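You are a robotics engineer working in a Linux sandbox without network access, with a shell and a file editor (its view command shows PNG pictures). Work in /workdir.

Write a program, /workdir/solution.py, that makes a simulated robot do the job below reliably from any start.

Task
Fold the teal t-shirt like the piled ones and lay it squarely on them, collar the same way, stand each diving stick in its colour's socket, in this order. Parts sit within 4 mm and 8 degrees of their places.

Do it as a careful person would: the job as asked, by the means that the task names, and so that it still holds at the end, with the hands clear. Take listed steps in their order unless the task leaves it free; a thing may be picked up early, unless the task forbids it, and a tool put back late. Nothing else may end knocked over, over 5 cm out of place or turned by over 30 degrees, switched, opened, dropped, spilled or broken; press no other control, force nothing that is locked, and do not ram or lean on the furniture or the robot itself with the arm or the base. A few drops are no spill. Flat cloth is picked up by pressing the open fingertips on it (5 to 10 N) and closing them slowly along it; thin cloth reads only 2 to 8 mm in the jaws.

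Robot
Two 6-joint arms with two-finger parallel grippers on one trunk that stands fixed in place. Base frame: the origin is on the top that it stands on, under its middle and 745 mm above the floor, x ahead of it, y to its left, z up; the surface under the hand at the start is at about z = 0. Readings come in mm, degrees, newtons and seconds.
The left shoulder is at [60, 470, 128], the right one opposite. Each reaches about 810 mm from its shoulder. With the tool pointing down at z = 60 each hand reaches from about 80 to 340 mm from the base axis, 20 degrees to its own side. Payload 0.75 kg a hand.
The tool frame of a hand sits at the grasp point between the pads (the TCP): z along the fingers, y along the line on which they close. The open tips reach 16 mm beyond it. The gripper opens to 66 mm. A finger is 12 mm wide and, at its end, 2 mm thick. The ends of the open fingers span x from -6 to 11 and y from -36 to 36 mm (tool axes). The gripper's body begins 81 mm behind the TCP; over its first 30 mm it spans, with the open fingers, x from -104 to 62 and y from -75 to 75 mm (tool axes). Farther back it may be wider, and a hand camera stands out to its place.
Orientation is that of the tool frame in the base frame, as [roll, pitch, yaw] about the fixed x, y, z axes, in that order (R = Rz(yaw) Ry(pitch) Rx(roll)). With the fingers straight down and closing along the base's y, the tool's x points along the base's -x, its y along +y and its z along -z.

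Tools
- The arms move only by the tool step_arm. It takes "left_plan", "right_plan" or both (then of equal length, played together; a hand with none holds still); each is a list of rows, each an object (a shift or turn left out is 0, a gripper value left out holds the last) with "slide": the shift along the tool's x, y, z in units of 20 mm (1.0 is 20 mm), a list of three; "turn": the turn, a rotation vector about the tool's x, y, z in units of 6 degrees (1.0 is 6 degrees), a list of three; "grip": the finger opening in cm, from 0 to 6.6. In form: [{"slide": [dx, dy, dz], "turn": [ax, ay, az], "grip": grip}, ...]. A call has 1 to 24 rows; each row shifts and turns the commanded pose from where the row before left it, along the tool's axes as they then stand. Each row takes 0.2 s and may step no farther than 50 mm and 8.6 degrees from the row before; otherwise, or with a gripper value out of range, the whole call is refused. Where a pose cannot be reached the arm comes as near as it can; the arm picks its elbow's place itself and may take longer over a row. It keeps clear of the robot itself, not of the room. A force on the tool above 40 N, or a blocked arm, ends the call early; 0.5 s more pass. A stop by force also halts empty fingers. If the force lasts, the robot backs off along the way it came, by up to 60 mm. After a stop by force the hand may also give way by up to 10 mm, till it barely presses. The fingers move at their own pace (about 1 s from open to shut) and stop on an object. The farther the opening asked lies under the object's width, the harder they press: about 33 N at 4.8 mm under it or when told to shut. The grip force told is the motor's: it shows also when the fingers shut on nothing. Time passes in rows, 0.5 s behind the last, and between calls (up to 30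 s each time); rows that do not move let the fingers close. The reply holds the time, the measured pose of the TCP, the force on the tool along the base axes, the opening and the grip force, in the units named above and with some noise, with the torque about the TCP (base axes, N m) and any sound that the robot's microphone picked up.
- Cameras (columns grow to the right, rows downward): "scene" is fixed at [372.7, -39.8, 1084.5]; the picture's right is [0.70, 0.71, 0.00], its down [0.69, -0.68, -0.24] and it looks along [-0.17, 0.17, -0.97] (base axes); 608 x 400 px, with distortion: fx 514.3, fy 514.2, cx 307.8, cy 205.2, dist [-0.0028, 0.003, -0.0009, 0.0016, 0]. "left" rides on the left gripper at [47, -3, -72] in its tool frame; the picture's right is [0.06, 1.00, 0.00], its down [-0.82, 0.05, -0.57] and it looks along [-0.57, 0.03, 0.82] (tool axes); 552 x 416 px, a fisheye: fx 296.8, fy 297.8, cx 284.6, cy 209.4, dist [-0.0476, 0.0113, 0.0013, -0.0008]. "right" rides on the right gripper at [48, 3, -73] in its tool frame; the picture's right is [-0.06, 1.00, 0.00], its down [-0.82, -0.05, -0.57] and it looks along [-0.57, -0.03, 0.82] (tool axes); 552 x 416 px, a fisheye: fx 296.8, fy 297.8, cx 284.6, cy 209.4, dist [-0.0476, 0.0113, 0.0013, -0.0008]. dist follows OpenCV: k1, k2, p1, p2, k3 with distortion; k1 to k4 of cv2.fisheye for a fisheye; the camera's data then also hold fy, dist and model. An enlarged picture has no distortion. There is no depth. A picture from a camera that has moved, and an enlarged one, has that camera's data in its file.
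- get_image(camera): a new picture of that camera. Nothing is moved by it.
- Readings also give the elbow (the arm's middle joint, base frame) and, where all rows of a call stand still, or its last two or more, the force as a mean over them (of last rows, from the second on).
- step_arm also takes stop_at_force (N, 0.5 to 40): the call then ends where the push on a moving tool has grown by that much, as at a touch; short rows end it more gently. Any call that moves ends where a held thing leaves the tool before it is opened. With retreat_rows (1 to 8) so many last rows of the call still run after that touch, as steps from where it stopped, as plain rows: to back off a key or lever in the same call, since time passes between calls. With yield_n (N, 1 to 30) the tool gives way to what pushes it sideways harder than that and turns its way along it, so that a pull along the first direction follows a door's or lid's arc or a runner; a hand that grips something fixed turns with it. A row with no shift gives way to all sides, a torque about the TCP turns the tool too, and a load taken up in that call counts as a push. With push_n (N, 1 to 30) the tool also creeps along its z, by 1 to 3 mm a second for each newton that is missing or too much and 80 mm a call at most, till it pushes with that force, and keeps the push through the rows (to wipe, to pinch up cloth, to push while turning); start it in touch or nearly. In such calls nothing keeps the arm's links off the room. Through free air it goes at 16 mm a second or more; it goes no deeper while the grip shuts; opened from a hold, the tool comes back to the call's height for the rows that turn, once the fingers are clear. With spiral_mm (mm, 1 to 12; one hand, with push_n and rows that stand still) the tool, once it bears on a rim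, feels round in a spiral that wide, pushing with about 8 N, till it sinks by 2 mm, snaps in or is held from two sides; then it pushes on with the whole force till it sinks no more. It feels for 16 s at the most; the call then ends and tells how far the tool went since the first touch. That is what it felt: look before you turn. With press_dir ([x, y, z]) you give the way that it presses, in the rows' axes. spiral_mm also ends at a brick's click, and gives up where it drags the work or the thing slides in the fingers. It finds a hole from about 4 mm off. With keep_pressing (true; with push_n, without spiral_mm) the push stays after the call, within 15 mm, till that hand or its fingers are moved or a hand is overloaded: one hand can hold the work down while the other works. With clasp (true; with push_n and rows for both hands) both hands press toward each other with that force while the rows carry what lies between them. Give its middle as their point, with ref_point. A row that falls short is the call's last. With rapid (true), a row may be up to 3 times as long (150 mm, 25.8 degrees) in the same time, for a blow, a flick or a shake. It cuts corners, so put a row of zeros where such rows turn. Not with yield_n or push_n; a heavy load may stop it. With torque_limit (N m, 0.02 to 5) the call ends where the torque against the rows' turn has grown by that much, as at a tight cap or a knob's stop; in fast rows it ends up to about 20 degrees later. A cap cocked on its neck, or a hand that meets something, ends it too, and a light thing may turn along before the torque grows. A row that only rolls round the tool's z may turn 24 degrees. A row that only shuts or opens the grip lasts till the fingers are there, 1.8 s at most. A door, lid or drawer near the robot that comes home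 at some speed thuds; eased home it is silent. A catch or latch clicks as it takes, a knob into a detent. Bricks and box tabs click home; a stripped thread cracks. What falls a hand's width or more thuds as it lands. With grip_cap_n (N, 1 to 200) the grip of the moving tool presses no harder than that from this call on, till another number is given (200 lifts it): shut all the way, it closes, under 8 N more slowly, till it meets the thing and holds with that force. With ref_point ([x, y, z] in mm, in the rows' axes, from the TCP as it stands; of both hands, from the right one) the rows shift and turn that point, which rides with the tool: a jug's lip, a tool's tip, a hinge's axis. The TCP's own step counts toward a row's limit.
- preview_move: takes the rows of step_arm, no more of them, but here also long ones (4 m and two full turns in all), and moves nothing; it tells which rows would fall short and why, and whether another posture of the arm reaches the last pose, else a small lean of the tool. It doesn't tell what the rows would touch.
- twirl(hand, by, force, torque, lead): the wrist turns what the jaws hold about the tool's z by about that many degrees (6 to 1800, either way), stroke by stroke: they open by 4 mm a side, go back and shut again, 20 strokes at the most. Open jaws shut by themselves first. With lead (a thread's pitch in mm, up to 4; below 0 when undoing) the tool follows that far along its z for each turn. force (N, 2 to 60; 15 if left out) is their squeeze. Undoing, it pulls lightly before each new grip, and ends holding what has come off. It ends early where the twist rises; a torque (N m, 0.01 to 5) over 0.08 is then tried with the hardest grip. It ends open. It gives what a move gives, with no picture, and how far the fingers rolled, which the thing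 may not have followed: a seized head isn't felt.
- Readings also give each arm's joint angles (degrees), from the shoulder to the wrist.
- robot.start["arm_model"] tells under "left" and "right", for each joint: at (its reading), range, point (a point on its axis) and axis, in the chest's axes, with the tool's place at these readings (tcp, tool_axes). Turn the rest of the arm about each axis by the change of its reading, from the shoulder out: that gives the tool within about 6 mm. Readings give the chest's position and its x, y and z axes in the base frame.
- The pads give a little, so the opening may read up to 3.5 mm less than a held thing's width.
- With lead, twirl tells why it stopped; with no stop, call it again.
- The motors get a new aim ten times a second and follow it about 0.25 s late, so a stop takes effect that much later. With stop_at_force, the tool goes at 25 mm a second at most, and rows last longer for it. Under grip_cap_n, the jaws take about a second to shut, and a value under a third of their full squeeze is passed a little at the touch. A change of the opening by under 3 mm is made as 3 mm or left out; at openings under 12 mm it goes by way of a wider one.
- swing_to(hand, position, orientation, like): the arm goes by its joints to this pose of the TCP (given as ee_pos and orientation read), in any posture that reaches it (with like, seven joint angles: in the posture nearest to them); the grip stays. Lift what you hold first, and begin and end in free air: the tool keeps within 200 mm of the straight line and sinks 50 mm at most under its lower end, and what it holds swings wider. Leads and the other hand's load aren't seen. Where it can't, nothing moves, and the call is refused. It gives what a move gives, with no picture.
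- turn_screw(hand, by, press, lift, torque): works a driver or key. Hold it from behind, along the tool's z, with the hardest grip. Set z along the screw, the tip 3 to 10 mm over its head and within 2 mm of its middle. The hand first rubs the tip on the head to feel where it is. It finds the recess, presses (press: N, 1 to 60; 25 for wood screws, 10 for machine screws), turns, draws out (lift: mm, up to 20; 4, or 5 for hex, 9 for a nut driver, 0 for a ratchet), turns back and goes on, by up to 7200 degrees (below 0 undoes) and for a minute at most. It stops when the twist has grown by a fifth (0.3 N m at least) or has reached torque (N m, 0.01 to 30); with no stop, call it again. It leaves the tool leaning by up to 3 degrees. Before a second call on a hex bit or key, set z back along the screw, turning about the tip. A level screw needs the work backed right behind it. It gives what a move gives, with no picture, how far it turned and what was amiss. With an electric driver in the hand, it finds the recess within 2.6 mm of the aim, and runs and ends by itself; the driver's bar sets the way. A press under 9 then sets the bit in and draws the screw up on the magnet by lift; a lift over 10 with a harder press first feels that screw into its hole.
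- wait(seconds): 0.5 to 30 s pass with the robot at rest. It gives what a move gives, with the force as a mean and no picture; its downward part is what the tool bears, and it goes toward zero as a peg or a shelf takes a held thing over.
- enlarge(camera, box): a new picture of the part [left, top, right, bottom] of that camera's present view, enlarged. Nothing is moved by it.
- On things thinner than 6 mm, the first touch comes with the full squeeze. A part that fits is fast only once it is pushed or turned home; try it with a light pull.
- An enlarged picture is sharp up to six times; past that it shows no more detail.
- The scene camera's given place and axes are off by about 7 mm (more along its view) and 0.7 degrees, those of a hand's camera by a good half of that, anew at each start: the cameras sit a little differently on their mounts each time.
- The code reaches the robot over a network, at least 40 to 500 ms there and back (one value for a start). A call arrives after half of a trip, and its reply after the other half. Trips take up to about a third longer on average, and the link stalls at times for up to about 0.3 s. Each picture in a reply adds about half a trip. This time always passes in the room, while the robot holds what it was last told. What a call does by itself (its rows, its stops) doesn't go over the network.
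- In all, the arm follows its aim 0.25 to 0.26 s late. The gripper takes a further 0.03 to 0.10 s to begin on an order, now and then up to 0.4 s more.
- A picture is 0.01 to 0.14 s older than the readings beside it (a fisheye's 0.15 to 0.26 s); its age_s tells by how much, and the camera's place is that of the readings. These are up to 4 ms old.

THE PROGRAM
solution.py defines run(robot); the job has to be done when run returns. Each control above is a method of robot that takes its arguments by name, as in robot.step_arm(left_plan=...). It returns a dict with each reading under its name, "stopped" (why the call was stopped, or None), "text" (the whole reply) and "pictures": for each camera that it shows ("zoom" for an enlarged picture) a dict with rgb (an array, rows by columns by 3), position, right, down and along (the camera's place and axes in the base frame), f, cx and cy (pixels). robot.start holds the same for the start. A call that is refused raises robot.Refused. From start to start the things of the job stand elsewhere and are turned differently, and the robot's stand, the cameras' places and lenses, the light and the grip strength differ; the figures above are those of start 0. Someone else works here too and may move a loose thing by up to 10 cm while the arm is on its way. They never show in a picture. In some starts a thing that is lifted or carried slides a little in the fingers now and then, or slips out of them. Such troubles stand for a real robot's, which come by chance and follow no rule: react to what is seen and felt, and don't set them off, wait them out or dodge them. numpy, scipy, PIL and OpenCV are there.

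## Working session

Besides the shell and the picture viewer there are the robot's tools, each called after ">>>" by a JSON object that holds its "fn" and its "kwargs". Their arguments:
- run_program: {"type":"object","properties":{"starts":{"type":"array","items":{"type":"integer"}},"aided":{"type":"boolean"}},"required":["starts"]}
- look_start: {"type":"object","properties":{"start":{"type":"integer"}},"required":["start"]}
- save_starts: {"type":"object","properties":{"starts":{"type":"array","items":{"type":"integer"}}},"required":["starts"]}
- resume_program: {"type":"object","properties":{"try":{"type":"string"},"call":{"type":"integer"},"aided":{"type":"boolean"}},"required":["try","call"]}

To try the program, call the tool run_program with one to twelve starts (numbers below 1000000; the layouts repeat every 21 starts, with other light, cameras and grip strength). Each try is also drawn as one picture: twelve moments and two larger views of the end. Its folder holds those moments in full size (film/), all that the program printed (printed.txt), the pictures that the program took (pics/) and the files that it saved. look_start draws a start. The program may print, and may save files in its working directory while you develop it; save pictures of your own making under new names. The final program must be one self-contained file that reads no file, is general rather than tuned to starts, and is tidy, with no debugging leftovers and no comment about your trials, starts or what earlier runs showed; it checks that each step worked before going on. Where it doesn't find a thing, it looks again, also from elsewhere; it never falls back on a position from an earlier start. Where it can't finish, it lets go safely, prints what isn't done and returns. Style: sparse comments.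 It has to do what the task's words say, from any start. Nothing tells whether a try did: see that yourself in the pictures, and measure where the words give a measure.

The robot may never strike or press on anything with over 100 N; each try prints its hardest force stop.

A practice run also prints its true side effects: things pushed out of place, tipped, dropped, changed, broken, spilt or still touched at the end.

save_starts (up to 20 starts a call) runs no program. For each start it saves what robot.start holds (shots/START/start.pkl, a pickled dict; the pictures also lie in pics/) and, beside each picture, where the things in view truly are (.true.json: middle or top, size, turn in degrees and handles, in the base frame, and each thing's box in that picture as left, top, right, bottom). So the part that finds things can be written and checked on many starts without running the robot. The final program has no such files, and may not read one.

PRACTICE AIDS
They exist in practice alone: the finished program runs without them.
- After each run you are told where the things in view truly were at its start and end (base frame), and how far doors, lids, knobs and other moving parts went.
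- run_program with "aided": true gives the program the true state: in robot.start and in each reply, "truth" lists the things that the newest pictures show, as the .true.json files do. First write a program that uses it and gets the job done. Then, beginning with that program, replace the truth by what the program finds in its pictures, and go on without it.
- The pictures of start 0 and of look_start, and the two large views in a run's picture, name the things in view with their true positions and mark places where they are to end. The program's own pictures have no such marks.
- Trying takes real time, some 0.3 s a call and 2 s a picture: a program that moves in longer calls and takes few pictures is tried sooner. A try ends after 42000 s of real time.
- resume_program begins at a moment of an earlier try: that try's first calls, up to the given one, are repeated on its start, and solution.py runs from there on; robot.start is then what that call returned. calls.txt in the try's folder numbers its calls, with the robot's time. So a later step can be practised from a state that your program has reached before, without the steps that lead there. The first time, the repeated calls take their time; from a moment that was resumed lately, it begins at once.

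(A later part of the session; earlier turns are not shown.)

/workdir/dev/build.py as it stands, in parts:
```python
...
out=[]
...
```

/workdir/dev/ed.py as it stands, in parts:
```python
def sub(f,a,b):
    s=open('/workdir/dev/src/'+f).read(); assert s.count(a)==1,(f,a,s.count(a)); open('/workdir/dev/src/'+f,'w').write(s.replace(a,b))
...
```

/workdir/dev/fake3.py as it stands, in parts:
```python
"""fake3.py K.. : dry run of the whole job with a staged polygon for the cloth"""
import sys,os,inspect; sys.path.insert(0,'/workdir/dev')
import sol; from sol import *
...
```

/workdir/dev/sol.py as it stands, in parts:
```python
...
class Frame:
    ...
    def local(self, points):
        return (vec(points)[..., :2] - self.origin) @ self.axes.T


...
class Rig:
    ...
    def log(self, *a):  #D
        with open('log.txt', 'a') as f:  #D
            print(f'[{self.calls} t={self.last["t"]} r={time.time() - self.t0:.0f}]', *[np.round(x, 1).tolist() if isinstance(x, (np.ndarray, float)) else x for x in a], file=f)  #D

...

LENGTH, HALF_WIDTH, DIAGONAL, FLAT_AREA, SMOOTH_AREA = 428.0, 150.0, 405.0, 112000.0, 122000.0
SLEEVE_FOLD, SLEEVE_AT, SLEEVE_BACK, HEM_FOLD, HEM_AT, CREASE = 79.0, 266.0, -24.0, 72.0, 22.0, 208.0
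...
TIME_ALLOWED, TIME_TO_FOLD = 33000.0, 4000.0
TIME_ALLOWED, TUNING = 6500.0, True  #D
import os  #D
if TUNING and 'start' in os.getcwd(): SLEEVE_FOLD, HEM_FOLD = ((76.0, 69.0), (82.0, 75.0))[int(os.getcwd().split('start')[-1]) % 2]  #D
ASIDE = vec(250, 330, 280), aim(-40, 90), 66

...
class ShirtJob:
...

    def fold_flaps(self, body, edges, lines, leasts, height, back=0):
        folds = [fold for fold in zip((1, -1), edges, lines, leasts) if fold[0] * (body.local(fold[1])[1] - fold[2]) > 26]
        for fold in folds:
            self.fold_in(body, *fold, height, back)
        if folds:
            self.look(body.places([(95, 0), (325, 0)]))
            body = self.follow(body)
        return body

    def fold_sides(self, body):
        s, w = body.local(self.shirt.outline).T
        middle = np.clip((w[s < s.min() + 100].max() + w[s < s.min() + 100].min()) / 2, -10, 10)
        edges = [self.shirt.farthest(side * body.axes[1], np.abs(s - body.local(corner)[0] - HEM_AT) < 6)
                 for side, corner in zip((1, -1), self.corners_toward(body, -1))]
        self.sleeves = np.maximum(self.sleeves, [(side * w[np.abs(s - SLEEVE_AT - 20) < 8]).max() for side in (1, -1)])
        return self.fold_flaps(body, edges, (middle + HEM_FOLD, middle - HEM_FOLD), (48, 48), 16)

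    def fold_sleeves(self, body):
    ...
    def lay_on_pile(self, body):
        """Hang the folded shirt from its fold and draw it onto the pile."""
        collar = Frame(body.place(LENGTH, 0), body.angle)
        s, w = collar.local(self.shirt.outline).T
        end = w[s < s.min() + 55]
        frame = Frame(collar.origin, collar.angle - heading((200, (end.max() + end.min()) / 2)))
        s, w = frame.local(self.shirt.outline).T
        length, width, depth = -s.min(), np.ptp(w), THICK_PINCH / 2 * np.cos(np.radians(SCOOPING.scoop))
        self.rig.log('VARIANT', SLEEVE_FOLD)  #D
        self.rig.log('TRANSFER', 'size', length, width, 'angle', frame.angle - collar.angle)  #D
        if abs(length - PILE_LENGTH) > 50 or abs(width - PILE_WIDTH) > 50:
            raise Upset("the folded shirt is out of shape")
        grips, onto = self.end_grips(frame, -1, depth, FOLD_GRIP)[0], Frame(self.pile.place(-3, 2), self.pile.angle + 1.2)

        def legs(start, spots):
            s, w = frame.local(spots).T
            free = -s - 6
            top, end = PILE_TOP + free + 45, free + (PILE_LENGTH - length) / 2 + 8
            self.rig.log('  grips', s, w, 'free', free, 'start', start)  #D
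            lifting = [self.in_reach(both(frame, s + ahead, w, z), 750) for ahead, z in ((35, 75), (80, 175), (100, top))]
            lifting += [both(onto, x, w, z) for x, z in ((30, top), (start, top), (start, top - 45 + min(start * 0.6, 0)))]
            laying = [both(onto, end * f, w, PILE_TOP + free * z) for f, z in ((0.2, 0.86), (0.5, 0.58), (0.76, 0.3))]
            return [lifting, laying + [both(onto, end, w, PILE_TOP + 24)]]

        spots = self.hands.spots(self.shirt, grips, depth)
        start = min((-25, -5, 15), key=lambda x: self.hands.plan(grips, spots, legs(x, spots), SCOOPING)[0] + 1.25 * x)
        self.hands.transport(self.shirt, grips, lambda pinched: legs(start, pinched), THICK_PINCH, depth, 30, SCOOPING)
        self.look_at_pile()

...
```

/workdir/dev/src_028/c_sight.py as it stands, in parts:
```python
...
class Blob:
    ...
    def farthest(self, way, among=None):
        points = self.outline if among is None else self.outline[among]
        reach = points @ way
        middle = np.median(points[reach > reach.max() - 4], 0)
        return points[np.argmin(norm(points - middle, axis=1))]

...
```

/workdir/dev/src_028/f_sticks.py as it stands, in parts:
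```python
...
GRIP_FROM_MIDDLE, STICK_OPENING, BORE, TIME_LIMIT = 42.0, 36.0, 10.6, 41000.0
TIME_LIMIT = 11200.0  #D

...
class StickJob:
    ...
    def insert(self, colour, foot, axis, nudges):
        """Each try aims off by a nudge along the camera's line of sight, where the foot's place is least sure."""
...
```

```bash
cd /workdir/dev; cat > /tmp/e1.py <<'EOF'
import sys; sys.path.insert(0,'/workdir/dev')
from ed import *
sub(E,'112000.0, 122000.0','112000.0, 125000.0')
sub(E,'''TIME_ALLOWED, TUNING = 6500.0, True  #D
import os  #D
if TUNING and 'start' in os.getcwd(): SLEEVE_FOLD, HEM_FOLD = ((76.0, 69.0), (82.0, 75.0))[int(os.getcwd().split('start')[-1]) % 2]  #D
''','''TIME_ALLOWED, TUNING = 8800.0, False  #D
''')
sub(E,'''    def fold_flaps(self, body, edges, lines, leasts, height, back=0):
        folds = [fold for fold in zip((1, -1), edges, lines, leasts) if fold[0] * (body.local(fold[1])[1] - fold[2]) > 26]
''','''    def fold_flaps(self, body, edges, lines, leasts, height, back=0, slack=26):
        folds = [fold for fold in zip((1, -1), edges, lines, leasts) if fold[0] * (body.local(fold[1])[1] - fold[2]) > slack]
''')
sub(E,'''        return self.fold_flaps(body, edges, (middle + HEM_FOLD, middle - HEM_FOLD), (48, 48), 16)
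''','''        body = self.fold_flaps(body, edges, (middle + HEM_FOLD, middle - HEM_FOLD), (48, 48), 16)
        # Where only the upper layer came along, the side still stands out.
        s = body.local(self.shirt.outline)[:, 0]
        edges = [self.shirt.farthest(side * body.axes[1], np.abs(s - s.min() - 62) < 8) for side in (1, -1)]
        return self.fold_flaps(body, edges, (HEM_FOLD, -HEM_FOLD), (42, 42), 18, slack=35)
''')
sub(E,"        self.rig.log('VARIANT', SLEEVE_FOLD)  #D\n","")
sub(F,'TIME_LIMIT = 11200.0  #D','TIME_LIMIT = 12500.0  #D')
EOF
python /tmp/e1.py; grep -n "def farthest" -A8 src/c_sight.py; sed -n 255,346p src/f_sticks.py; python build.py; (timeout 250 python fake3.py 1 sticks 2>&1 | tail -3)
```

```text
47:    def farthest(self, way, among=None):
48-        points = self.outline if among is None else self.outline[among]
49-        reach = points @ way
50-        middle = np.median(points[reach > reach.max() - 4], 0)
51-        return points[np.argmin(norm(points - middle, axis=1))]
52-
53-    def inset(self, p, depth):
54-        """The place nearest to p that lies that far inside the outline."""
55-        places = DESK.xy[self.depths >= min(depth, self.depths.max())]
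                rig.step({"left": [row((0, 0, 0))] * 4}, push_n=6, spiral_mm=6, press_dir=(frame.T @ -UP).tolist())
                rig.log('  spiral', rig.last['text'][-420:].replace('\n', ' '))  #D
                height = self.press(frame, foot)
            if not self.holding():
                return False
            p, now = rig.pose("left")
            if height < 17 and norm((p + now @ foot)[:2] - self.holes[colour]) < 10.5:
                rig.grip(["left"], STICK_OPENING, 1)
                rig.move(left=[(p - now[:, 2] * 40 + UP * 10, now), (at(p - now[:, 2] * 50, 220), now)])
                return True
            rig.move(left=(p + UP * 60, now))
        self.lay_down(colour)
        return False

    def log_hover(self, colour, goal, foot):  #D
        rig = self.rig  #D
        if not rig.truth: return  #D
        rig.look('left')  #D
        SOCK = {'purple': (-50, -25), 'green': (-50, 25), 'pink': (0, -25), 'yellow': (0, 25), 'blue': (50, -25), 'red': (50, 25)}  #D
        st, t = rig.truth['diving stick stand'], rig.truth[colour + ' diving stick']  #D
        p, now = rig.pose('left')  #D
        rig.log('  low', 'off', (p + now @ foot) - at(self.holes[colour], SOCKET_TOP), 'TRUE', t['centre'][:2] - vec(st['centre'][:2]) - spin('z', wrap(st['yaw'], 90))[:2, :2] @ SOCK[colour], t['foot_top_z'][0] - 36, 'tilt', t['tilt'], 'cam', unit((now @ (vec(47, 0, -72) - foot))[:2]))  #D

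    def press(self, frame, foot):
        """Press the held stick gently down till it sinks no more; returns the height of its foot."""
        height = np.inf
        for _ in range(5):
            self.rig.step({"left": [row()] * 8}, push_n=5, press_dir=(frame.T @ -UP).tolist())
            p, now = self.rig.pose("left")
            before, height = height, (p + now @ foot)[2]
            self.rig.log('  pressed', height, 'xy', (p + now @ foot)[:2], self.rig.force('left'), self.rig.width('left'))  #D
            if height < 9 or height > before - 2:
                break
        return height

    def lay_down(self, colour):
        """Put a stick that is still in the hand back where it lay."""
        rig = self.rig
        plan = self.plan(colour) if self.holding() else None
        if plan is not None:
            p, frame = plan[1]
            here = rig.pose("left")
            rig.move(left=[(at(here[0], 260), here[1]), (at(p, 200), frame), (p + UP * 25, frame)])
            rig.step({"left": [row()] * 12}, push_n=3, press_dir=(frame.T @ -UP).tolist())
            rig.grip(["left"], STICK_OPENING, 1)
            rig.move(left=(at(p, 190), frame))

    def check(self):
        """Forget the sticks whose tops do not show above their sockets."""
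        unseen = set(self.standing)
        for roll in (0, 60, -60):
            view = look_at(self.rig, "left", at(self.stand(), 100), 230, roll=roll, lowest=220) if unseen else None
            for colour in list(unseen) if view is not None else []:
                grid = Grid(self.holes[colour] - 14, self.holes[colour] + 14, 1)
                mask, disc = coloured(view.top(grid, STICK_LENGTH + 6)[0], colour, 0.75), grid.disc(10)
                cover = cv2.filter2D(mask.astype(np.float32), -1, disc / disc.sum())[5:-5, 5:-5].max()
                self.rig.log('check', colour, float(cover) * 100)  #D
                if cover > 0.9:
                    unseen.remove(colour)
        self.standing -= unseen

    def stand_up(self, colour):
        for tries_left in (2, 1, 0):
            known = colour in self.holes and tries_left == 2
            if not (known or self.find_socket(colour)) or not self.find_stick(colour):
                return
            held = self.pick(colour, wary=tries_left > 0)
            if held is not None and self.insert(colour, *held, (0, -2) if tries_left == 1 else (0, 2.5)):
                self.standing.add(colour)
                self.lying.pop(colour)
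                return

    def order(self):
        """The sticks yet to be stood; the sockets that are easiest to get at between other sticks come last."""
        p, frame = by_tips((5 - GRIP_FROM_MIDDLE, 0, 5), aim(0, 45))
        foot = frame.T @ (vec(STICK_LENGTH / 2, 0, STICK_AXIS) - p)
        todo, order = [c for c in STICKS if c not in self.standing], []
        while todo:
            scores = [self.upright(c, aim(0, 135), foot, self.obstacles(c, todo))[0] if c in self.holes else 0 for c in todo]
            self.rig.log('order', todo, vec(scores))  #D
            order.insert(0, todo.pop(np.argmax(scores)))
        return order

    def run(self):
        for _ in range(3):
            for colour in self.order():
                if time.time() < self.rig.started + TIME_LIMIT:
                    self.stand_up(colour)
            self.check()
            if len(self.standing) == len(STICKS):
                return
        raise Trouble("not standing in their sockets: the " + ", ".join(set(STICKS) - self.standing) + " stick")
EXC AttributeError("'ShirtJob' object has no attribute 'shirt'") [('run', 1949), ('__init__', 1140)]
Not done (diving sticks): not standing in their sockets: the purple, red, blue, green, pink, yellow stick
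1 end 704.6 0
```

```bash
cd /workdir/dev; grep -n "sticks" fake3.py; (timeout 250 python fake3.py 1 2>&1 | tail -3); grep -E "Trace|RESULT|FOLD|TROUBLE" /tmp/fake_start1/log.txt | cut -c1-150 | head
```

```text
28:    if 'sticks' not in sys.argv: StickJob.run=lambda s:None
1 end 365.9 True
[111 t=167.3 r=15] FOLD 1 at 17.2 136.6 line 72.3 free 51.2 to 21.1
[121 t=181.6 r=15] FOLD -1 at 22.6 -139.3 line -71.7 free 54.6 to -17.1
[135 t=199.5 r=16] FOLD 1 at 269.8 194.4 line 79.0 free 102.4 to -31.0
[145 t=214.0 r=16] FOLD -1 at 269.0 -189.2 line -79.0 free 97.2 to 30.5
[239 t=353.0 r=28] RESULT size [228.5, 187.6] overhang far,left,near,right [-1.8, 13.6, -7.2, -1.4] angle -4.0 shape l,w,fill,collar,turn,sun,crease [
```

```bash
cd /workdir/dev; sed -n 15,45p fake3.py | cut -c1-220; cp -r src src_029; grep -n "TIME_ALLOWED\|TIME_LIMIT" ../solution.py
```

```text
        elif "lay_by_diagonal" in st: f.poly=job.slant.places([(-22,0),(425,0),(440,170),(360,220),(330,160),(95,259)])
        elif "fetch" in st: L=st["fetch"].f_locals; i=np.argmin(norm(f.poly-L["hem"][0],axis=1)); f.poly[i]=L["to"]+L["outward"]*12; f.poly[0]=f.poly[i]+unit(f.poly[0]-f.poly[i])*min(298,norm(f.poly[0]-f.poly[i]))
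        elif 'lay_by_hem' in st: f.poly=Frame(job.lane.place(18,0),job.lane.angle).places(sym([(-18,150),(230,150),(221,192),(320,230),(357,150)]+neck))
        elif 'fold_in' in st:
            f.folds+=1; hem=f.folds>=2; sl=f.folds>=4
            if f.folds%2==0: f.poly=Frame(job.lane.place(18,0),job.lane.angle).places(sym([(-18,72 if hem else 150)]+([(387,88)] if sl else [(230,150),(221,192),(320,230),(357,150)])+neck))
        elif 'draw_nearer' in st: L=st['draw_nearer'].f_locals; f.poly=L['moved'].places(L['body'].local(f.poly))
        elif 'fold_half' in st: b=st['fold_half'].f_locals['body']; f.poly=Frame(b.place(18,0),b.angle).places(sym([(190,88),(387,88)]+neck))
        elif 'straighten' in st: f.poly=job.pile.places([(414-s,w) for s,w in sym([(188,92),(387,88)]+neck)])
        elif 'lay_on_pile' in st: f.poly=job.pile.places([(414-s,w+(s-188)*0.12) for s,w in sym([(188,92),(387,88)]+neck)]); f.done=True; f.sun=job.pile.place(150,0)
        old(self,hands,opening,*a)
    Rig.peek=lambda s:None; Hands.release=release; sol.face_up=lambda s:getattr(f,'done',False); StickJob.still_there=lambda *a:True
    gi=f.get_image; f.get_image=lambda camera:{'pictures':gi(camera)['pictures']}
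    if 'sticks' not in sys.argv: StickJob.run=lambda s:None
    else: ShirtJob.run=lambda s:None; f.cloth=None; ShirtJob.look=lambda s,x=None:type('B',(),{'views':[]})
    sol.run(f); print(k,'end',f.c['t'],getattr(f,'done',0),flush=True)
old=Hands.release
if __name__=='__main__':
    for k in [int(a) for a in sys.argv[1:] if a.isdigit()]: go(k)
1112:TIME_ALLOWED, TIME_TO_FOLD = 33000.0, 4000.0
1113:TIME_ALLOWED, TUNING = 8800.0, False  #D
1135:        self.deadline = rig.started + TIME_ALLOWED
1587:GRIP_FROM_MIDDLE, STICK_OPENING, BORE, TIME_LIMIT = 42.0, 36.0, 10.6, 41000.0
1588:TIME_LIMIT = 12500.0  #D
1923:                if time.time() < self.rig.started + TIME_LIMIT:
```

```bash
cd /workdir/dev; diff src_027/f_sticks.py src/f_sticks.py; diff src_024/f_sticks.py src/f_sticks.py | grep -c '^[<>]'; (timeout 250 python fake3.py 1 sticks 2>&1 | tail -1); cut -c1-150 /tmp/fake_start1/log.txt | sed -n '12,50p'
```

```text
6c6
< TIME_LIMIT = 11200.0  #D
---
> TIME_LIMIT = 12500.0  #D
54
1 end 704.6 0
[40 t=58.5 r=9] order ['purple', 'green', 'pink', 'yellow', 'blue', 'red'] [18.9, 17.9, 16.4, 18.2, 16.2, 18.8]
[40 t=58.5 r=9] order ['green', 'pink', 'yellow', 'blue', 'red'] [18.8, 18.9, 18.2, 16.2, 18.8]
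[40 t=58.5 r=9] order ['green', 'yellow', 'blue', 'red'] [19.0, 18.2, 18.7, 18.8]
[40 t=58.5 r=9] order ['yellow', 'blue', 'red'] [18.7, 18.7, 18.8]
[40 t=58.5 r=9] order ['yellow', 'blue'] [19.0, 18.8]
[40 t=58.5 r=9] order ['blue'] [18.8]
[42 t=61.6 r=9] plan blue [11, 15, 11, 6]
[43 t=64.9 r=9] over l:[534, 249, 19] F[0, 1, 0] w36.0 g0.0 
[44 t=67.0 r=9] touch l:[534, 249, 1] F[0, 1, 0] w36.0 g0.0 
[45 t=67.9 r=9] shut l:[534, 249, 1] F[0, 1, 0] w16 g0.0 
[46 t=69.4 r=9] lifted l:[534, 249, 157] F[0, 1, 0] w16 g0.0 
[47 t=74.5 r=9] high l:[332, 294, 239] F[0, 1, 0] w16 g0.0 
[48 t=74.5 r=9]   in hand [-0.0, -0.0, 0.0] 0.0 [False, False]
[48 t=74.5 r=9]   mouth [-1.1, -0.2] 0.79900914
[49 t=75.4 r=9] high l:[328, 278, 239] F[0, 1, 0] w16 g0.0 
[50 t=75.4 r=9]   in hand [-0.0, -0.0, -0.0] 0.0 [False, False]
[50 t=75.4 r=9]   mouth [-0.1, -0.1] 0.8053786
[51 t=76.3 r=9] high l:[319, 301, 239] F[0, 1, 0] w16 g0.0 
[52 t=76.3 r=9]   in hand [-0.0, 0.0, 0.0] 0.0 [False, False]
[52 t=76.3 r=9]   mouth [0.2, 0.5] 0.8053786
[53 t=77.2 r=9] high l:[303, 294, 239] F[0, 1, 0] w16 g0.0 
[54 t=77.2 r=9]   in hand [-0.0, 0.0, 0.0] 0.0 [False, False]
[54 t=77.2 r=9]   mouth [-0.2, 0.1] 0.8082094
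[55 t=78.3 r=10] high l:[331, 294, 239] F[0, 1, 0] w16 g0.0 
[56 t=78.3 r=10]   in hand [0.0, -0.0, -0.0] 0.0 [False, False]
[56 t=78.3 r=10]   mouth [0.0, -0.3] 0.8103326
[59 t=82.8 r=10]   pressed 3.9 xy [345.4, 310.6] [0.4, 1.0, -0.1] 16
[63 t=88.7 r=10] plan yellow [14, 15, 11, 7]
[64 t=91.6 r=10] over l:[528, 100, 19] F[0, 1, 0] w36.0 g0.0 
[65 t=93.7 r=10] touch l:[528, 100, 1] F[0, 1, 0] w36.0 g0.0 
[66 t=94.6 r=10] shut l:[528, 100, 1] F[0, 1, 0] w16 g0.0 
[67 t=96.1 r=10] lifted l:[528, 100, 157] F[0, 1, 0] w16 g0.0 
[68 t=101.2 r=10] high l:[281, 343, 239] F[0, 1, 0] w16 g0.0 
[69 t=101.2 r=10]   in hand [0.0, -0.0, 0.0] 0.0 [False, False]
[69 t=101.2 r=10]   mouth [0.3, 0.0] 0.8152866
[70 t=102.1 r=10] high l:[278, 328, 239] F[0, 1, 0] w16 g0.0 
[71 t=102.1 r=10]   in hand [-5.5, 3.7, 0.8] 2.9 [True, False]
[71 t=102.1 r=10]   mouth [-0.0, -0.2] 0.8145789
[72 t=103.0 r=10] high l:[269, 351, 239] F[0, 1, 0] w16 g0.0 
```

>>> {"fn": "run_program", "kwargs": {"starts": [316,317,318,320,322,323,325,326,327,329,333,334]}}

```text
start 316: the program ran to its end; ended at 855 s after 500 calls; force stops 0; side effects: none; picture: runs/029_start316/film.png
truly, at the start (base frame, mm): teal t-shirt middle [274.0, -259.0, 26.0], its own corners (two of the hem, then the upper outer ends) [[256.0, -263.0, 1.0], [315.0, -293.0, 1.0], [353.0, -312.0, 5.0], [179.0, -234.0, 1.0]], the middle of its top edge [337.0, -356.0, 1.0], 24% lying open; red diving stick middle [469.0, 310.0, 8.0], turned -30.0 degrees; yellow diving stick middle [526.0, 62.0, 8.0], turned 125.0 degrees; green diving stick middle [382.0, 171.0, 8.0], turned -25.0 degrees; blue diving stick middle [532.0, 211.0, 8.0], turned 6.0 degrees; pink diving stick middle [409.0, 328.0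, 8.0], turned 38.0 degrees; purple diving stick middle [466.0, 144.0, 8.0], turned 148.0 degrees; folded white t-shirt middle [210.0, 43.0, 31.0], turned 94.0 degrees; folded orange t-shirt middle [208.0, 49.0, 10.0], turned 92.0 degrees; diving stick stand middle [295.0, 335.0, 18.0], turned -180.0 degrees
truly, at the end (base frame, mm): teal t-shirt middle [223.0, 50.0, 60.0], its own corners (two of the hem, then the upper outer ends) [[154.0, -6.0, 53.0], [162.0, 108.0, 47.0], [162.0, 130.0, 60.0], [186.0, -9.0, 62.0]], the middle of its top edge [103.0, 42.0, 44.0], 27% lying open; red diving stick middle [346.0, 358.0, 66.0], turned -123.0 degrees; yellow diving stick middle [296.0, 358.0, 66.0], turned -147.0 degrees; green diving stick middle [246.0, 359.0, 66.0], turned -118.0 degrees; blue diving stick middle [346.0, 308.0, 66.0], turned -131.0 degrees; pink diving stick middle [295.0, 309.0, 66.0], turned 149.0 degrees; purple diving stick middle [246.0, 309.0, 66.0], turned -147.0 degrees; diving stick stand middle [295.0, 334.0, 18.0], turned 180.0 degrees

start 317: the program ran to its end; ended at 1632 s after 872 calls; force stops 0; side effects: none; picture: runs/029_start317/film.png
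truly, at the start (base frame, mm): teal t-shirt middle [340.0, -396.0, 26.0], its own corners (two of the hem, then the upper outer ends) [[322.0, -392.0, 1.0], [364.0, -444.0, 1.0], [392.0, -476.0, 5.0], [264.0, -334.0, 1.0]], the middle of its top edge [359.0, -510.0, 1.0], 24% lying open; red diving stick middle [468.0, 210.0, 8.0], turned -30.0 degrees; yellow diving stick middle [519.0, 25.0, 8.0], turned 142.0 degrees; green diving stick middle [407.0, 59.0, 8.0], turned -17.0 degrees; blue diving stick middle [512.0, 196.0, 8.0], turned 12.0 degrees; pink diving stick middle [411.0, 208.0, 8.0], turned 30.0 degrees; purple diving stick middle [469.0, 35.0, 8.0], turned 173.0 degrees; folded white t-shirt middle [228.0, -49.0, 31.0], turned 76.0 degrees; diving stick stand middle [295.0, 235.0, 18.0], turned -180.0 degrees; folded orange t-shirt middle [232.0, -40.0, 10.0], turned 74.0 degrees
truly, at the end (base frame, mm): teal t-shirt middle [326.0, -250.0, 10.0], its own corners (two of the hem, then the upper outer ends) [[103.0, -359.0, 2.0], [141.0, -246.0, 6.0], [462.0, -194.0, 30.0], [395.0, -221.0, 34.0]], the middle of its top edge [520.0, -233.0, 2.0], 51% lying open; red diving stick middle [346.0, 259.0, 66.0], turned -149.0 degrees; yellow diving stick middle [295.0, 259.0, 66.0], turned -149.0 degrees; green diving stick middle [245.0, 259.0, 66.0], turned -149.0 degrees; blue diving stick middle [346.0, 210.0, 66.0], turned -149.0 degrees; pink diving stick middle [295.0, 209.0, 66.0], turned -159.0 degrees; purple diving stick middle [245.0, 208.0, 66.0], turned -120.0 degrees
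Not done (t-shirt): the t-shirt does not lie neatly on the pile

start 318: the program ran to its end; ended at 891 s after 487 calls; force stops 0; side effects: none; picture: runs/029_start318/film.png
truly, at the start (base frame, mm): teal t-shirt middle [328.0, -341.0, 26.0], its own corners (two of the hem, then the upper outer ends) [[309.0, -339.0, 1.0], [357.0, -386.0, 1.0], [387.0, -415.0, 5.0], [245.0, -287.0, 1.0]], the middle of its top edge [358.0, -452.0, 1.0], 24% lying open; red diving stick middle [411.0, 279.0, 8.0], turned -27.0 degrees; yellow diving stick middle [471.0, 65.0, 8.0], turned 140.0 degrees; green diving stick middle [375.0, 121.0, 8.0], turned -15.0 degrees; blue diving stick middle [468.0, 268.0, 8.0], turned 17.0 degrees; pink diving stick middle [369.0, 260.0, 8.0], turned 32.0 degrees; purple diving stick middle [383.0, -14.0, 8.0], turned -175.0 degrees; diving stick stand middle [245.0, 285.0, 18.0], turned -180.0 degrees; folded white t-shirt middle [212.0, 83.0, 31.0], turned 94.0 degrees; folded orange t-shirt middle [210.0, 89.0, 10.0], turned 92.0 degrees
truly, at the end (base frame, mm): teal t-shirt middle [220.0, 89.0, 58.0], its own corners (two of the hem, then the upper outer ends) [[156.0, 41.0, 47.0], [169.0, 101.0, 47.0], [207.0, 148.0, 49.0], [160.0, 50.0, 49.0]], the middle of its top edge [89.0, 89.0, 33.0], 26% lying open; red diving stick middle [294.0, 308.0, 66.0], turned -152.0 degrees; yellow diving stick middle [244.0, 308.0, 66.0], turned -160.0 degrees; green diving stick middle [195.0, 307.0, 66.0], turned -150.0 degrees; blue diving stick middle [296.0, 259.0, 66.0], turned -159.0 degrees; pink diving stick middle [245.0, 257.0, 66.0], turned -160.0 degrees; purple diving stick middle [196.0, 257.0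, 66.0], turned -109.0 degrees; diving stick stand middle [245.0, 283.0, 18.0], turned -179.0 degrees

start 320: the program ran to its end; ended at 563 s after 321 calls; force stops 0; side effects: none; picture: runs/029_start320/film.png
truly, at the start (base frame, mm): teal t-shirt middle [271.0, -158.0, 26.0], its own corners (two of the hem, then the upper outer ends) [[252.0, -157.0, 1.0], [302.0, -201.0, 1.0], [335.0, -229.0, 5.0], [185.0, -109.0, 1.0]], the middle of its top edge [308.0, -267.0, 1.0], 24% lying open; red diving stick middle [460.0, 346.0, 8.0], turned -33.0 degrees; yellow diving stick middle [510.0, 197.0, 8.0], turned 117.0 degrees; green diving stick middle [400.0, 123.0, 8.0], turned 3.0 degrees; blue diving stick middle [518.0, 356.0, 8.0], turned 1.0 degrees; pink diving stick middle [411.0, 352.0, 8.0], turned 26.0 degrees; purple diving stick middle [470.0, 210.0, 8.0], turned 162.0 degrees; folded white t-shirt middle [214.0, 91.0, 31.0], turned 113.0 degrees; folded orange t-shirt middle [212.0, 100.0, 10.0], turned 111.0 degrees; diving stick stand middle [295.0, 385.0, 18.0], turned -180.0 degrees
truly, at the end (base frame, mm): teal t-shirt middle [231.0, 101.0, 58.0], its own corners (two of the hem, then the upper outer ends) [[179.0, 8.0, 50.0], [144.0, 105.0, 52.0], [198.0, 82.0, 64.0], [193.0, 136.0, 52.0]], the middle of its top edge [119.0, 66.0, 43.0], 26% lying open; red diving stick middle [346.0, 410.0, 66.0], turned -120.0 degrees; yellow diving stick middle [295.0, 411.0, 66.0], turned -123.0 degrees; green diving stick middle [245.0, 410.0, 66.0], turned 11.0 degrees; blue diving stick middle [346.0, 360.0, 66.0], turned -130.0 degrees; pink diving stick middle [296.0, 360.0, 66.0], turned -131.0 degrees;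 purple diving stick middle [246.0, 360.0, 66.0], turned -131.0 degrees; diving stick stand middle [295.0, 385.0, 18.0], turned 180.0 degrees

start 322: the program ran to its end; ended at 530 s after 326 calls; force stops 0; side effects: none; picture: runs/029_start322/film.png
truly, at the start (base frame, mm): teal t-shirt middle [314.0, -268.0, 26.0], its own corners (two of the hem, then the upper outer ends) [[296.0, -268.0, 1.0], [348.0, -309.0, 1.0], [382.0, -335.0, 5.0], [226.0, -223.0, 1.0]], the middle of its top edge [357.0, -375.0, 1.0], 24% lying open; red diving stick middle [456.0, 308.0, 8.0], turned -29.0 degrees; yellow diving stick middle [520.0, 110.0, 8.0], turned 113.0 degrees; green diving stick middle [419.0, 51.0, 8.0], turned -14.0 degrees; blue diving stick middle [504.0, 353.0, 8.0], turned 15.0 degrees; pink diving stick middle [403.0, 356.0, 8.0], turned 21.0 degrees; purple diving stick middle [466.0, 115.0, 8.0], turned 165.0 degrees; folded white t-shirt middle [243.0, 78.0, 31.0], turned 86.0 degrees; diving stick stand middle [295.0, 335.0, 18.0], turned -180.0 degrees; folded orange t-shirt middle [245.0, 91.0, 10.0], turned 83.0 degrees
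truly, at the end (base frame, mm): teal t-shirt middle [253.0, 71.0, 56.0], its own corners (two of the hem, then the upper outer ends) [[165.0, 15.0, 46.0], [203.0, 156.0, 47.0], [198.0, 63.0, 64.0], [193.0, 89.0, 48.0]], the middle of its top edge [131.0, 83.0, 43.0], 29% lying open; red diving stick middle [345.0, 359.0, 66.0], turned -130.0 degrees; yellow diving stick middle [294.0, 360.0, 66.0], turned -130.0 degrees; green diving stick middle [245.0, 361.0, 66.0], turned -110.0 degrees; blue diving stick middle [344.0, 311.0, 66.0], turned -140.0 degrees; pink diving stick middle [294.0, 310.0, 66.0], turned -150.0 degrees; purple diving stick middle [245.0, 312.0, 66.0], turned -120.0 degrees; diving stick stand middle [295.0, 335.0, 18.0], turned 180.0 degrees

start 323: the program ran to its end; ended at 657 s after 323 calls; force stops 0; side effects: none; picture: runs/029_start323/film.png
truly, at the start (base frame, mm): teal t-shirt middle [312.0, -221.0, 26.0], its own corners (two of the hem, then the upper outer ends) [[293.0, -224.0, 1.0], [351.0, -258.0, 1.0], [387.0, -279.0, 5.0], [219.0, -189.0, 1.0]], the middle of its top edge [367.0, -322.0, 1.0], 24% lying open; red diving stick middle [469.0, 363.0, 8.0], turned -28.0 degrees; yellow diving stick middle [523.0, 161.0, 8.0], turned 132.0 degrees; green diving stick middle [418.0, 158.0, 8.0], turned 1.0 degrees; blue diving stick middle [511.0, 359.0, 8.0], turned 6.0 degrees; pink diving stick middle [400.0, 353.0, 8.0], turned 49.0 degrees; purple diving stick middle [472.0, 223.0, 8.0], turned 164.0 degrees; diving stick stand middle [295.0, 385.0, 18.0], turned -180.0 degrees; folded white t-shirt middle [237.0, 120.0, 31.0], turned 93.0 degrees; folded orange t-shirt middle [236.0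, 127.0, 10.0], turned 91.0 degrees
truly, at the end (base frame, mm): teal t-shirt middle [259.0, 122.0, 60.0], its own corners (two of the hem, then the upper outer ends) [[168.0, 89.0, 49.0], [184.0, 157.0, 56.0], [256.0, 68.0, 66.0], [236.0, 140.0, 73.0]], the middle of its top edge [137.0, 119.0, 43.0], 24% lying open; red diving stick middle [346.0, 408.0, 66.0], turned -120.0 degrees; yellow diving stick middle [296.0, 408.0, 66.0], turned -128.0 degrees; green diving stick middle [247.0, 408.0, 66.0], turned -100.0 degrees; blue diving stick middle [347.0, 359.0, 66.0], turned -130.0 degrees; pink diving stick middle [296.0, 360.0, 66.0], turned -122.0 degrees; purple diving stick middle [247.0, 358.0, 66.0], turned -130.0 degrees; diving stick stand middle [296.0, 384.0, 18.0], turned -179.0 degrees

start 325: the program ran to its end; ended at 1775 s after 1064 calls; force stops 0; side effects: swim tee is still touched; picture: runs/029_start325/film.png
truly, at the start (base frame, mm): teal t-shirt middle [312.0, -397.0, 26.0], its own corners (two of the hem, then the upper outer ends) [[293.0, -394.0, 1.0], [338.0, -443.0, 1.0], [368.0, -473.0, 5.0], [231.0, -339.0, 1.0]], the middle of its top edge [337.0, -509.0, 1.0], 24% lying open; red diving stick middle [468.0, 210.0, 8.0], turned -30.0 degrees; yellow diving stick middle [517.0, 15.0, 8.0], turned 115.0 degrees; green diving stick middle [421.0, 27.0, 8.0], turned -13.0 degrees; blue diving stick middle [516.0, 198.0, 8.0], turned 2.0 degrees; pink diving stick middle [414.0, 202.0, 8.0], turned 52.0 degrees; purple diving stick middle [470.0, 60.0, 8.0], turned 162.0 degrees; folded white t-shirt middle [240.0, -64.0, 31.0], turned 115.0 degrees; diving stick stand middle [295.0, 235.0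, 18.0], turned -180.0 degrees; folded orange t-shirt middle [237.0, -54.0, 10.0], turned 113.0 degrees
truly, at the end (base frame, mm): teal t-shirt middle [275.0, -309.0, 11.0], its own corners (two of the hem, then the upper outer ends) [[265.0, -281.0, 32.0], [464.0, -128.0, 14.0], [269.0, -394.0, 5.0], [264.0, -424.0, 7.0]], the middle of its top edge [116.0, -367.0, 22.0], 40% lying open; red diving stick middle [345.0, 260.0, 66.0], turned -153.0 degrees; yellow diving stick middle [295.0, 260.0, 66.0], turned -151.0 degrees; green diving stick middle [246.0, 260.0, 66.0], turned 38.0 degrees; blue diving stick middle [345.0, 210.0, 66.0], turned -151.0 degrees; pink diving stick middle [295.0, 209.0, 66.0], turned -161.0 degrees; purple diving stick middle [245.0, 210.0, 66.0], turned 59.0 degrees
Not done (t-shirt): the t-shirt could not be spread out

start 326: the program ran to its end; ended at 1881 s after 1059 calls; force stops 0; side effects: none; picture: runs/029_start326/film.png
truly, at the start (base frame, mm): teal t-shirt middle [376.0, -153.0, 26.0], its own corners (two of the hem, then the upper outer ends) [[357.0, -155.0, 1.0], [414.0, -190.0, 1.0], [450.0, -212.0, 5.0], [284.0, -119.0, 1.0]], the middle of its top edge [430.0, -255.0, 1.0], 24% lying open; red diving stick middle [459.0, 369.0, 8.0], turned -33.0 degrees; yellow diving stick middle [517.0, 159.0, 8.0], turned 133.0 degrees; green diving stick middle [427.0, 201.0, 8.0], turned -17.0 degrees; blue diving stick middle [507.0, 351.0, 8.0], turned -2.0 degrees; pink diving stick middle [419.0, 377.0, 8.0], turned 27.0 degrees; purple diving stick middle [470.0, 210.0, 8.0], turned 162.0 degrees; folded white t-shirt middle [240.0, 145.0, 31.0], turned 123.0 degrees; folded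 orange t-shirt middle [238.0, 156.0, 10.0], turned 121.0 degrees; diving stick stand middle [295.0, 385.0, 18.0], turned -180.0 degrees
truly, at the end (base frame, mm): teal t-shirt middle [264.0, 156.0, 60.0], its own corners (two of the hem, then the upper outer ends) [[258.0, 51.0, 53.0], [174.0, 111.0, 55.0], [207.0, 165.0, 51.0], [224.0, 184.0, 51.0]], the middle of its top edge [161.0, 89.0, 43.0], 25% lying open; red diving stick middle [345.0, 411.0, 66.0], turned -93.0 degrees; yellow diving stick middle [296.0, 410.0, 66.0], turned -121.0 degrees; green diving stick middle [246.0, 411.0, 66.0], turned -120.0 degrees; blue diving stick middle [346.0, 360.0, 66.0], turned -132.0 degrees; pink diving stick middle [298.0, 360.0, 66.0], turned -140.0 degrees; purple diving stick middle [247.0, 360.0, 66.0], turned -121.0 degrees; diving stick stand middle [296.0, 385.0, 18.0], turned -180.0 degrees

start 327: the program ran to its end; ended at 1930 s after 992 calls; force stops 0; side effects: swim pile was pushed out of place; picture: runs/029_start327/film.png
truly, at the start (base frame, mm): teal t-shirt middle [291.0, -342.0, 26.0], its own corners (two of the hem, then the upper outer ends) [[273.0, -337.0, 1.0], [311.0, -392.0, 1.0], [335.0, -426.0, 5.0], [219.0, -274.0, 1.0]], the middle of its top edge [300.0, -457.0, 1.0], 24% lying open; red diving stick middle [468.0, 210.0, 8.0], turned -30.0 degrees; yellow diving stick middle [526.0, 53.0, 8.0], turned 124.0 degrees; green diving stick middle [397.0, 31.0, 8.0], turned 4.0 degrees; blue diving stick middle [517.0, 226.0, 8.0], turned 7.0 degrees; pink diving stick middle [416.0, 226.0, 8.0], turned 46.0 degrees; purple diving stick middle [468.0, -7.0, 8.0], turned 161.0 degrees; folded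 white t-shirt middle [207.0, -74.0, 31.0], turned 109.0 degrees; diving stick stand middle [295.0, 235.0, 18.0], turned -180.0 degrees; folded orange t-shirt middle [204.0, -69.0, 10.0], turned 107.0 degrees
truly, at the end (base frame, mm): teal t-shirt middle [371.0, -245.0, 10.0], its own corners (two of the hem, then the upper outer ends) [[147.0, -244.0, 23.0], [184.0, -381.0, 3.0], [534.0, -306.0, 14.0], [494.0, -166.0, 8.0]], the middle of its top edge [555.0, -194.0, 15.0], 64% lying open; red diving stick middle [345.0, 260.0, 66.0], turned -150.0 degrees; yellow diving stick middle [294.0, 260.0, 66.0], turned -150.0 degrees; green diving stick middle [245.0, 259.0, 66.0], turned -150.0 degrees; blue diving stick middle [345.0, 211.0, 66.0], turned -150.0 degrees; pink diving stick middle [295.0, 210.0, 66.0], turned -160.0 degrees; purple diving stick middle [244.0, 209.0, 66.0], turned -160.0 degrees
Not done (t-shirt): the t-shirt could not be spread out

start 329: the program ran to its end; ended at 540 s after 321 calls; force stops 0; side effects: none; picture: runs/029_start329/film.png
truly, at the start (base frame, mm): teal t-shirt middle [374.0, -334.0, 26.0], its own corners (two of the hem, then the upper outer ends) [[356.0, -335.0, 1.0], [411.0, -372.0, 1.0], [447.0, -395.0, 5.0], [283.0, -297.0, 1.0]], the middle of its top edge [425.0, -437.0, 1.0], 24% lying open; red diving stick middle [461.0, 285.0, 8.0], turned -34.0 degrees; yellow diving stick middle [523.0, 63.0, 8.0], turned 148.0 degrees; green diving stick middle [424.0, 66.0, 8.0], turned -11.0 degrees; blue diving stick middle [506.0, 281.0, 8.0], turned 1.0 degrees; pink diving stick middle [402.0, 305.0, 8.0], turned 40.0 degrees; purple diving stick middle [472.0, 79.0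, 8.0], turned 160.0 degrees; diving stick stand middle [295.0, 285.0, 18.0], turned -180.0 degrees; folded white t-shirt middle [261.0, 93.0, 31.0], turned 93.0 degrees; folded orange t-shirt middle [260.0, 100.0, 10.0], turned 91.0 degrees
truly, at the end (base frame, mm): teal t-shirt middle [280.0, 92.0, 57.0], its own corners (two of the hem, then the upper outer ends) [[191.0, 71.0, 46.0], [210.0, 165.0, 43.0], [241.0, 98.0, 67.0], [249.0, 146.0, 61.0]], the middle of its top edge [157.0, 96.0, 43.0], 28% lying open; red diving stick middle [346.0, 309.0, 66.0], turned -132.0 degrees; yellow diving stick middle [295.0, 310.0, 66.0], turned -148.0 degrees; green diving stick middle [245.0, 310.0, 66.0], turned -121.0 degrees; blue diving stick middle [345.0, 261.0, 66.0], turned -149.0 degrees; pink diving stick middle [296.0, 260.0, 66.0], turned -149.0 degrees; purple diving stick middle [245.0, 261.0, 66.0], turned -149.0 degrees; diving stick stand middle [295.0, 285.0, 18.0], turned 180.0 degrees

start 333: the program ran to its end; ended at 579 s after 358 calls; force stops 0; side effects: none; picture: runs/029_start333/film.png
truly, at the start (base frame, mm): teal t-shirt middle [326.0, -217.0, 26.0], its own corners (two of the hem, then the upper outer ends) [[308.0, -212.0, 1.0], [345.0, -267.0, 1.0], [369.0, -302.0, 5.0], [255.0, -148.0, 1.0]], the middle of its top edge [334.0, -332.0, 1.0], 24% lying open; red diving stick middle [462.0, 342.0, 8.0], turned -30.0 degrees; yellow diving stick middle [525.0, 147.0, 8.0], turned 83.0 degrees; green diving stick middle [411.0, 105.0, 8.0], turned 8.0 degrees; blue diving stick middle [522.0, 305.0, 8.0], turned 16.0 degrees; pink diving stick middle [411.0, 298.0, 8.0], turned 26.0 degrees; purple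 diving stick middle [469.0, 146.0, 8.0], turned 166.0 degrees; diving stick stand middle [295.0, 335.0, 18.0], turned -180.0 degrees; folded white t-shirt middle [204.0, 67.0, 31.0], turned 74.0 degrees; folded orange t-shirt middle [209.0, 75.0, 10.0], turned 71.0 degrees
truly, at the end (base frame, mm): teal t-shirt middle [213.0, 68.0, 55.0], its own corners (two of the hem, then the upper outer ends) [[117.0, 68.0, 54.0], [139.0, 108.0, 50.0], [160.0, 29.0, 58.0], [234.0, 116.0, 51.0]], the middle of its top edge [99.0, 110.0, 43.0], 26% lying open; red diving stick middle [346.0, 358.0, 66.0], turned -131.0 degrees; yellow diving stick middle [297.0, 359.0, 66.0], turned -138.0 degrees; green diving stick middle [246.0, 359.0, 66.0], turned -121.0 degrees; blue diving stick middle [347.0, 309.0, 66.0], turned -148.0 degrees; pink diving stick middle [296.0, 309.0, 66.0], turned -150.0 degrees; purple diving stick middle [246.0, 310.0, 66.0], turned -5.0 degrees; diving stick stand middle [296.0, 335.0, 18.0], turned -180.0 degrees

start 334: the program ran to its end; ended at 2140 s after 1022 calls; force stops 0; side effects: none; picture: runs/029_start334/film.png
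truly, at the start (base frame, mm): teal t-shirt middle [348.0, -272.0, 26.0], its own corners (two of the hem, then the upper outer ends) [[330.0, -269.0, 1.0], [373.0, -320.0, 1.0], [401.0, -351.0, 5.0], [270.0, -212.0, 1.0]], the middle of its top edge [369.0, -385.0, 1.0], 24% lying open; red diving stick middle [463.0, 300.0, 8.0], turned -32.0 degrees; yellow diving stick middle [521.0, 150.0, 8.0], turned 89.0 degrees; green diving stick middle [414.0, 105.0, 8.0], turned -2.0 degrees; blue diving stick middle [510.0, 305.0, 8.0], turned -3.0 degrees; pink diving stick middle [412.0, 299.0, 8.0], turned 107.0 degrees; purple diving stick middle [472.0, 90.0, 8.0], turned 169.0 degrees; folded white t-shirt middle [220.0, 27.0, 31.0], turned 109.0 degrees; folded orange t-shirt middle [218.0, 32.0, 10.0], turned 106.0 degrees; diving stick stand middle [295.0, 335.0, 18.0], turned -180.0 degrees
truly, at the end (base frame, mm): teal t-shirt middle [324.0, -224.0, 6.0], its own corners (two of the hem, then the upper outer ends) [[426.0, -270.0, 14.0], [177.0, -412.0, 6.0], [117.0, -196.0, 1.0], [568.0, -106.0, 8.0]], the middle of its top edge [310.0, -56.0, 2.0], 71% lying open; red diving stick middle [345.0, 360.0, 66.0], turned -130.0 degrees; yellow diving stick middle [295.0, 360.0, 66.0], turned -129.0 degrees; green diving stick middle [245.0, 360.0, 66.0], turned -89.0 degrees; blue diving stick middle [345.0, 311.0, 66.0], turned -140.0 degrees; pink diving stick middle [296.0, 310.0, 66.0], turned -149.0 degrees; purple diving stick middle [245.0, 310.0, 66.0], turned -139.0 degrees; diving stick stand middle [295.0, 335.0, 18.0], turned -180.0 degrees
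Not done (t-shirt): the t-shirt could not be spread out
```

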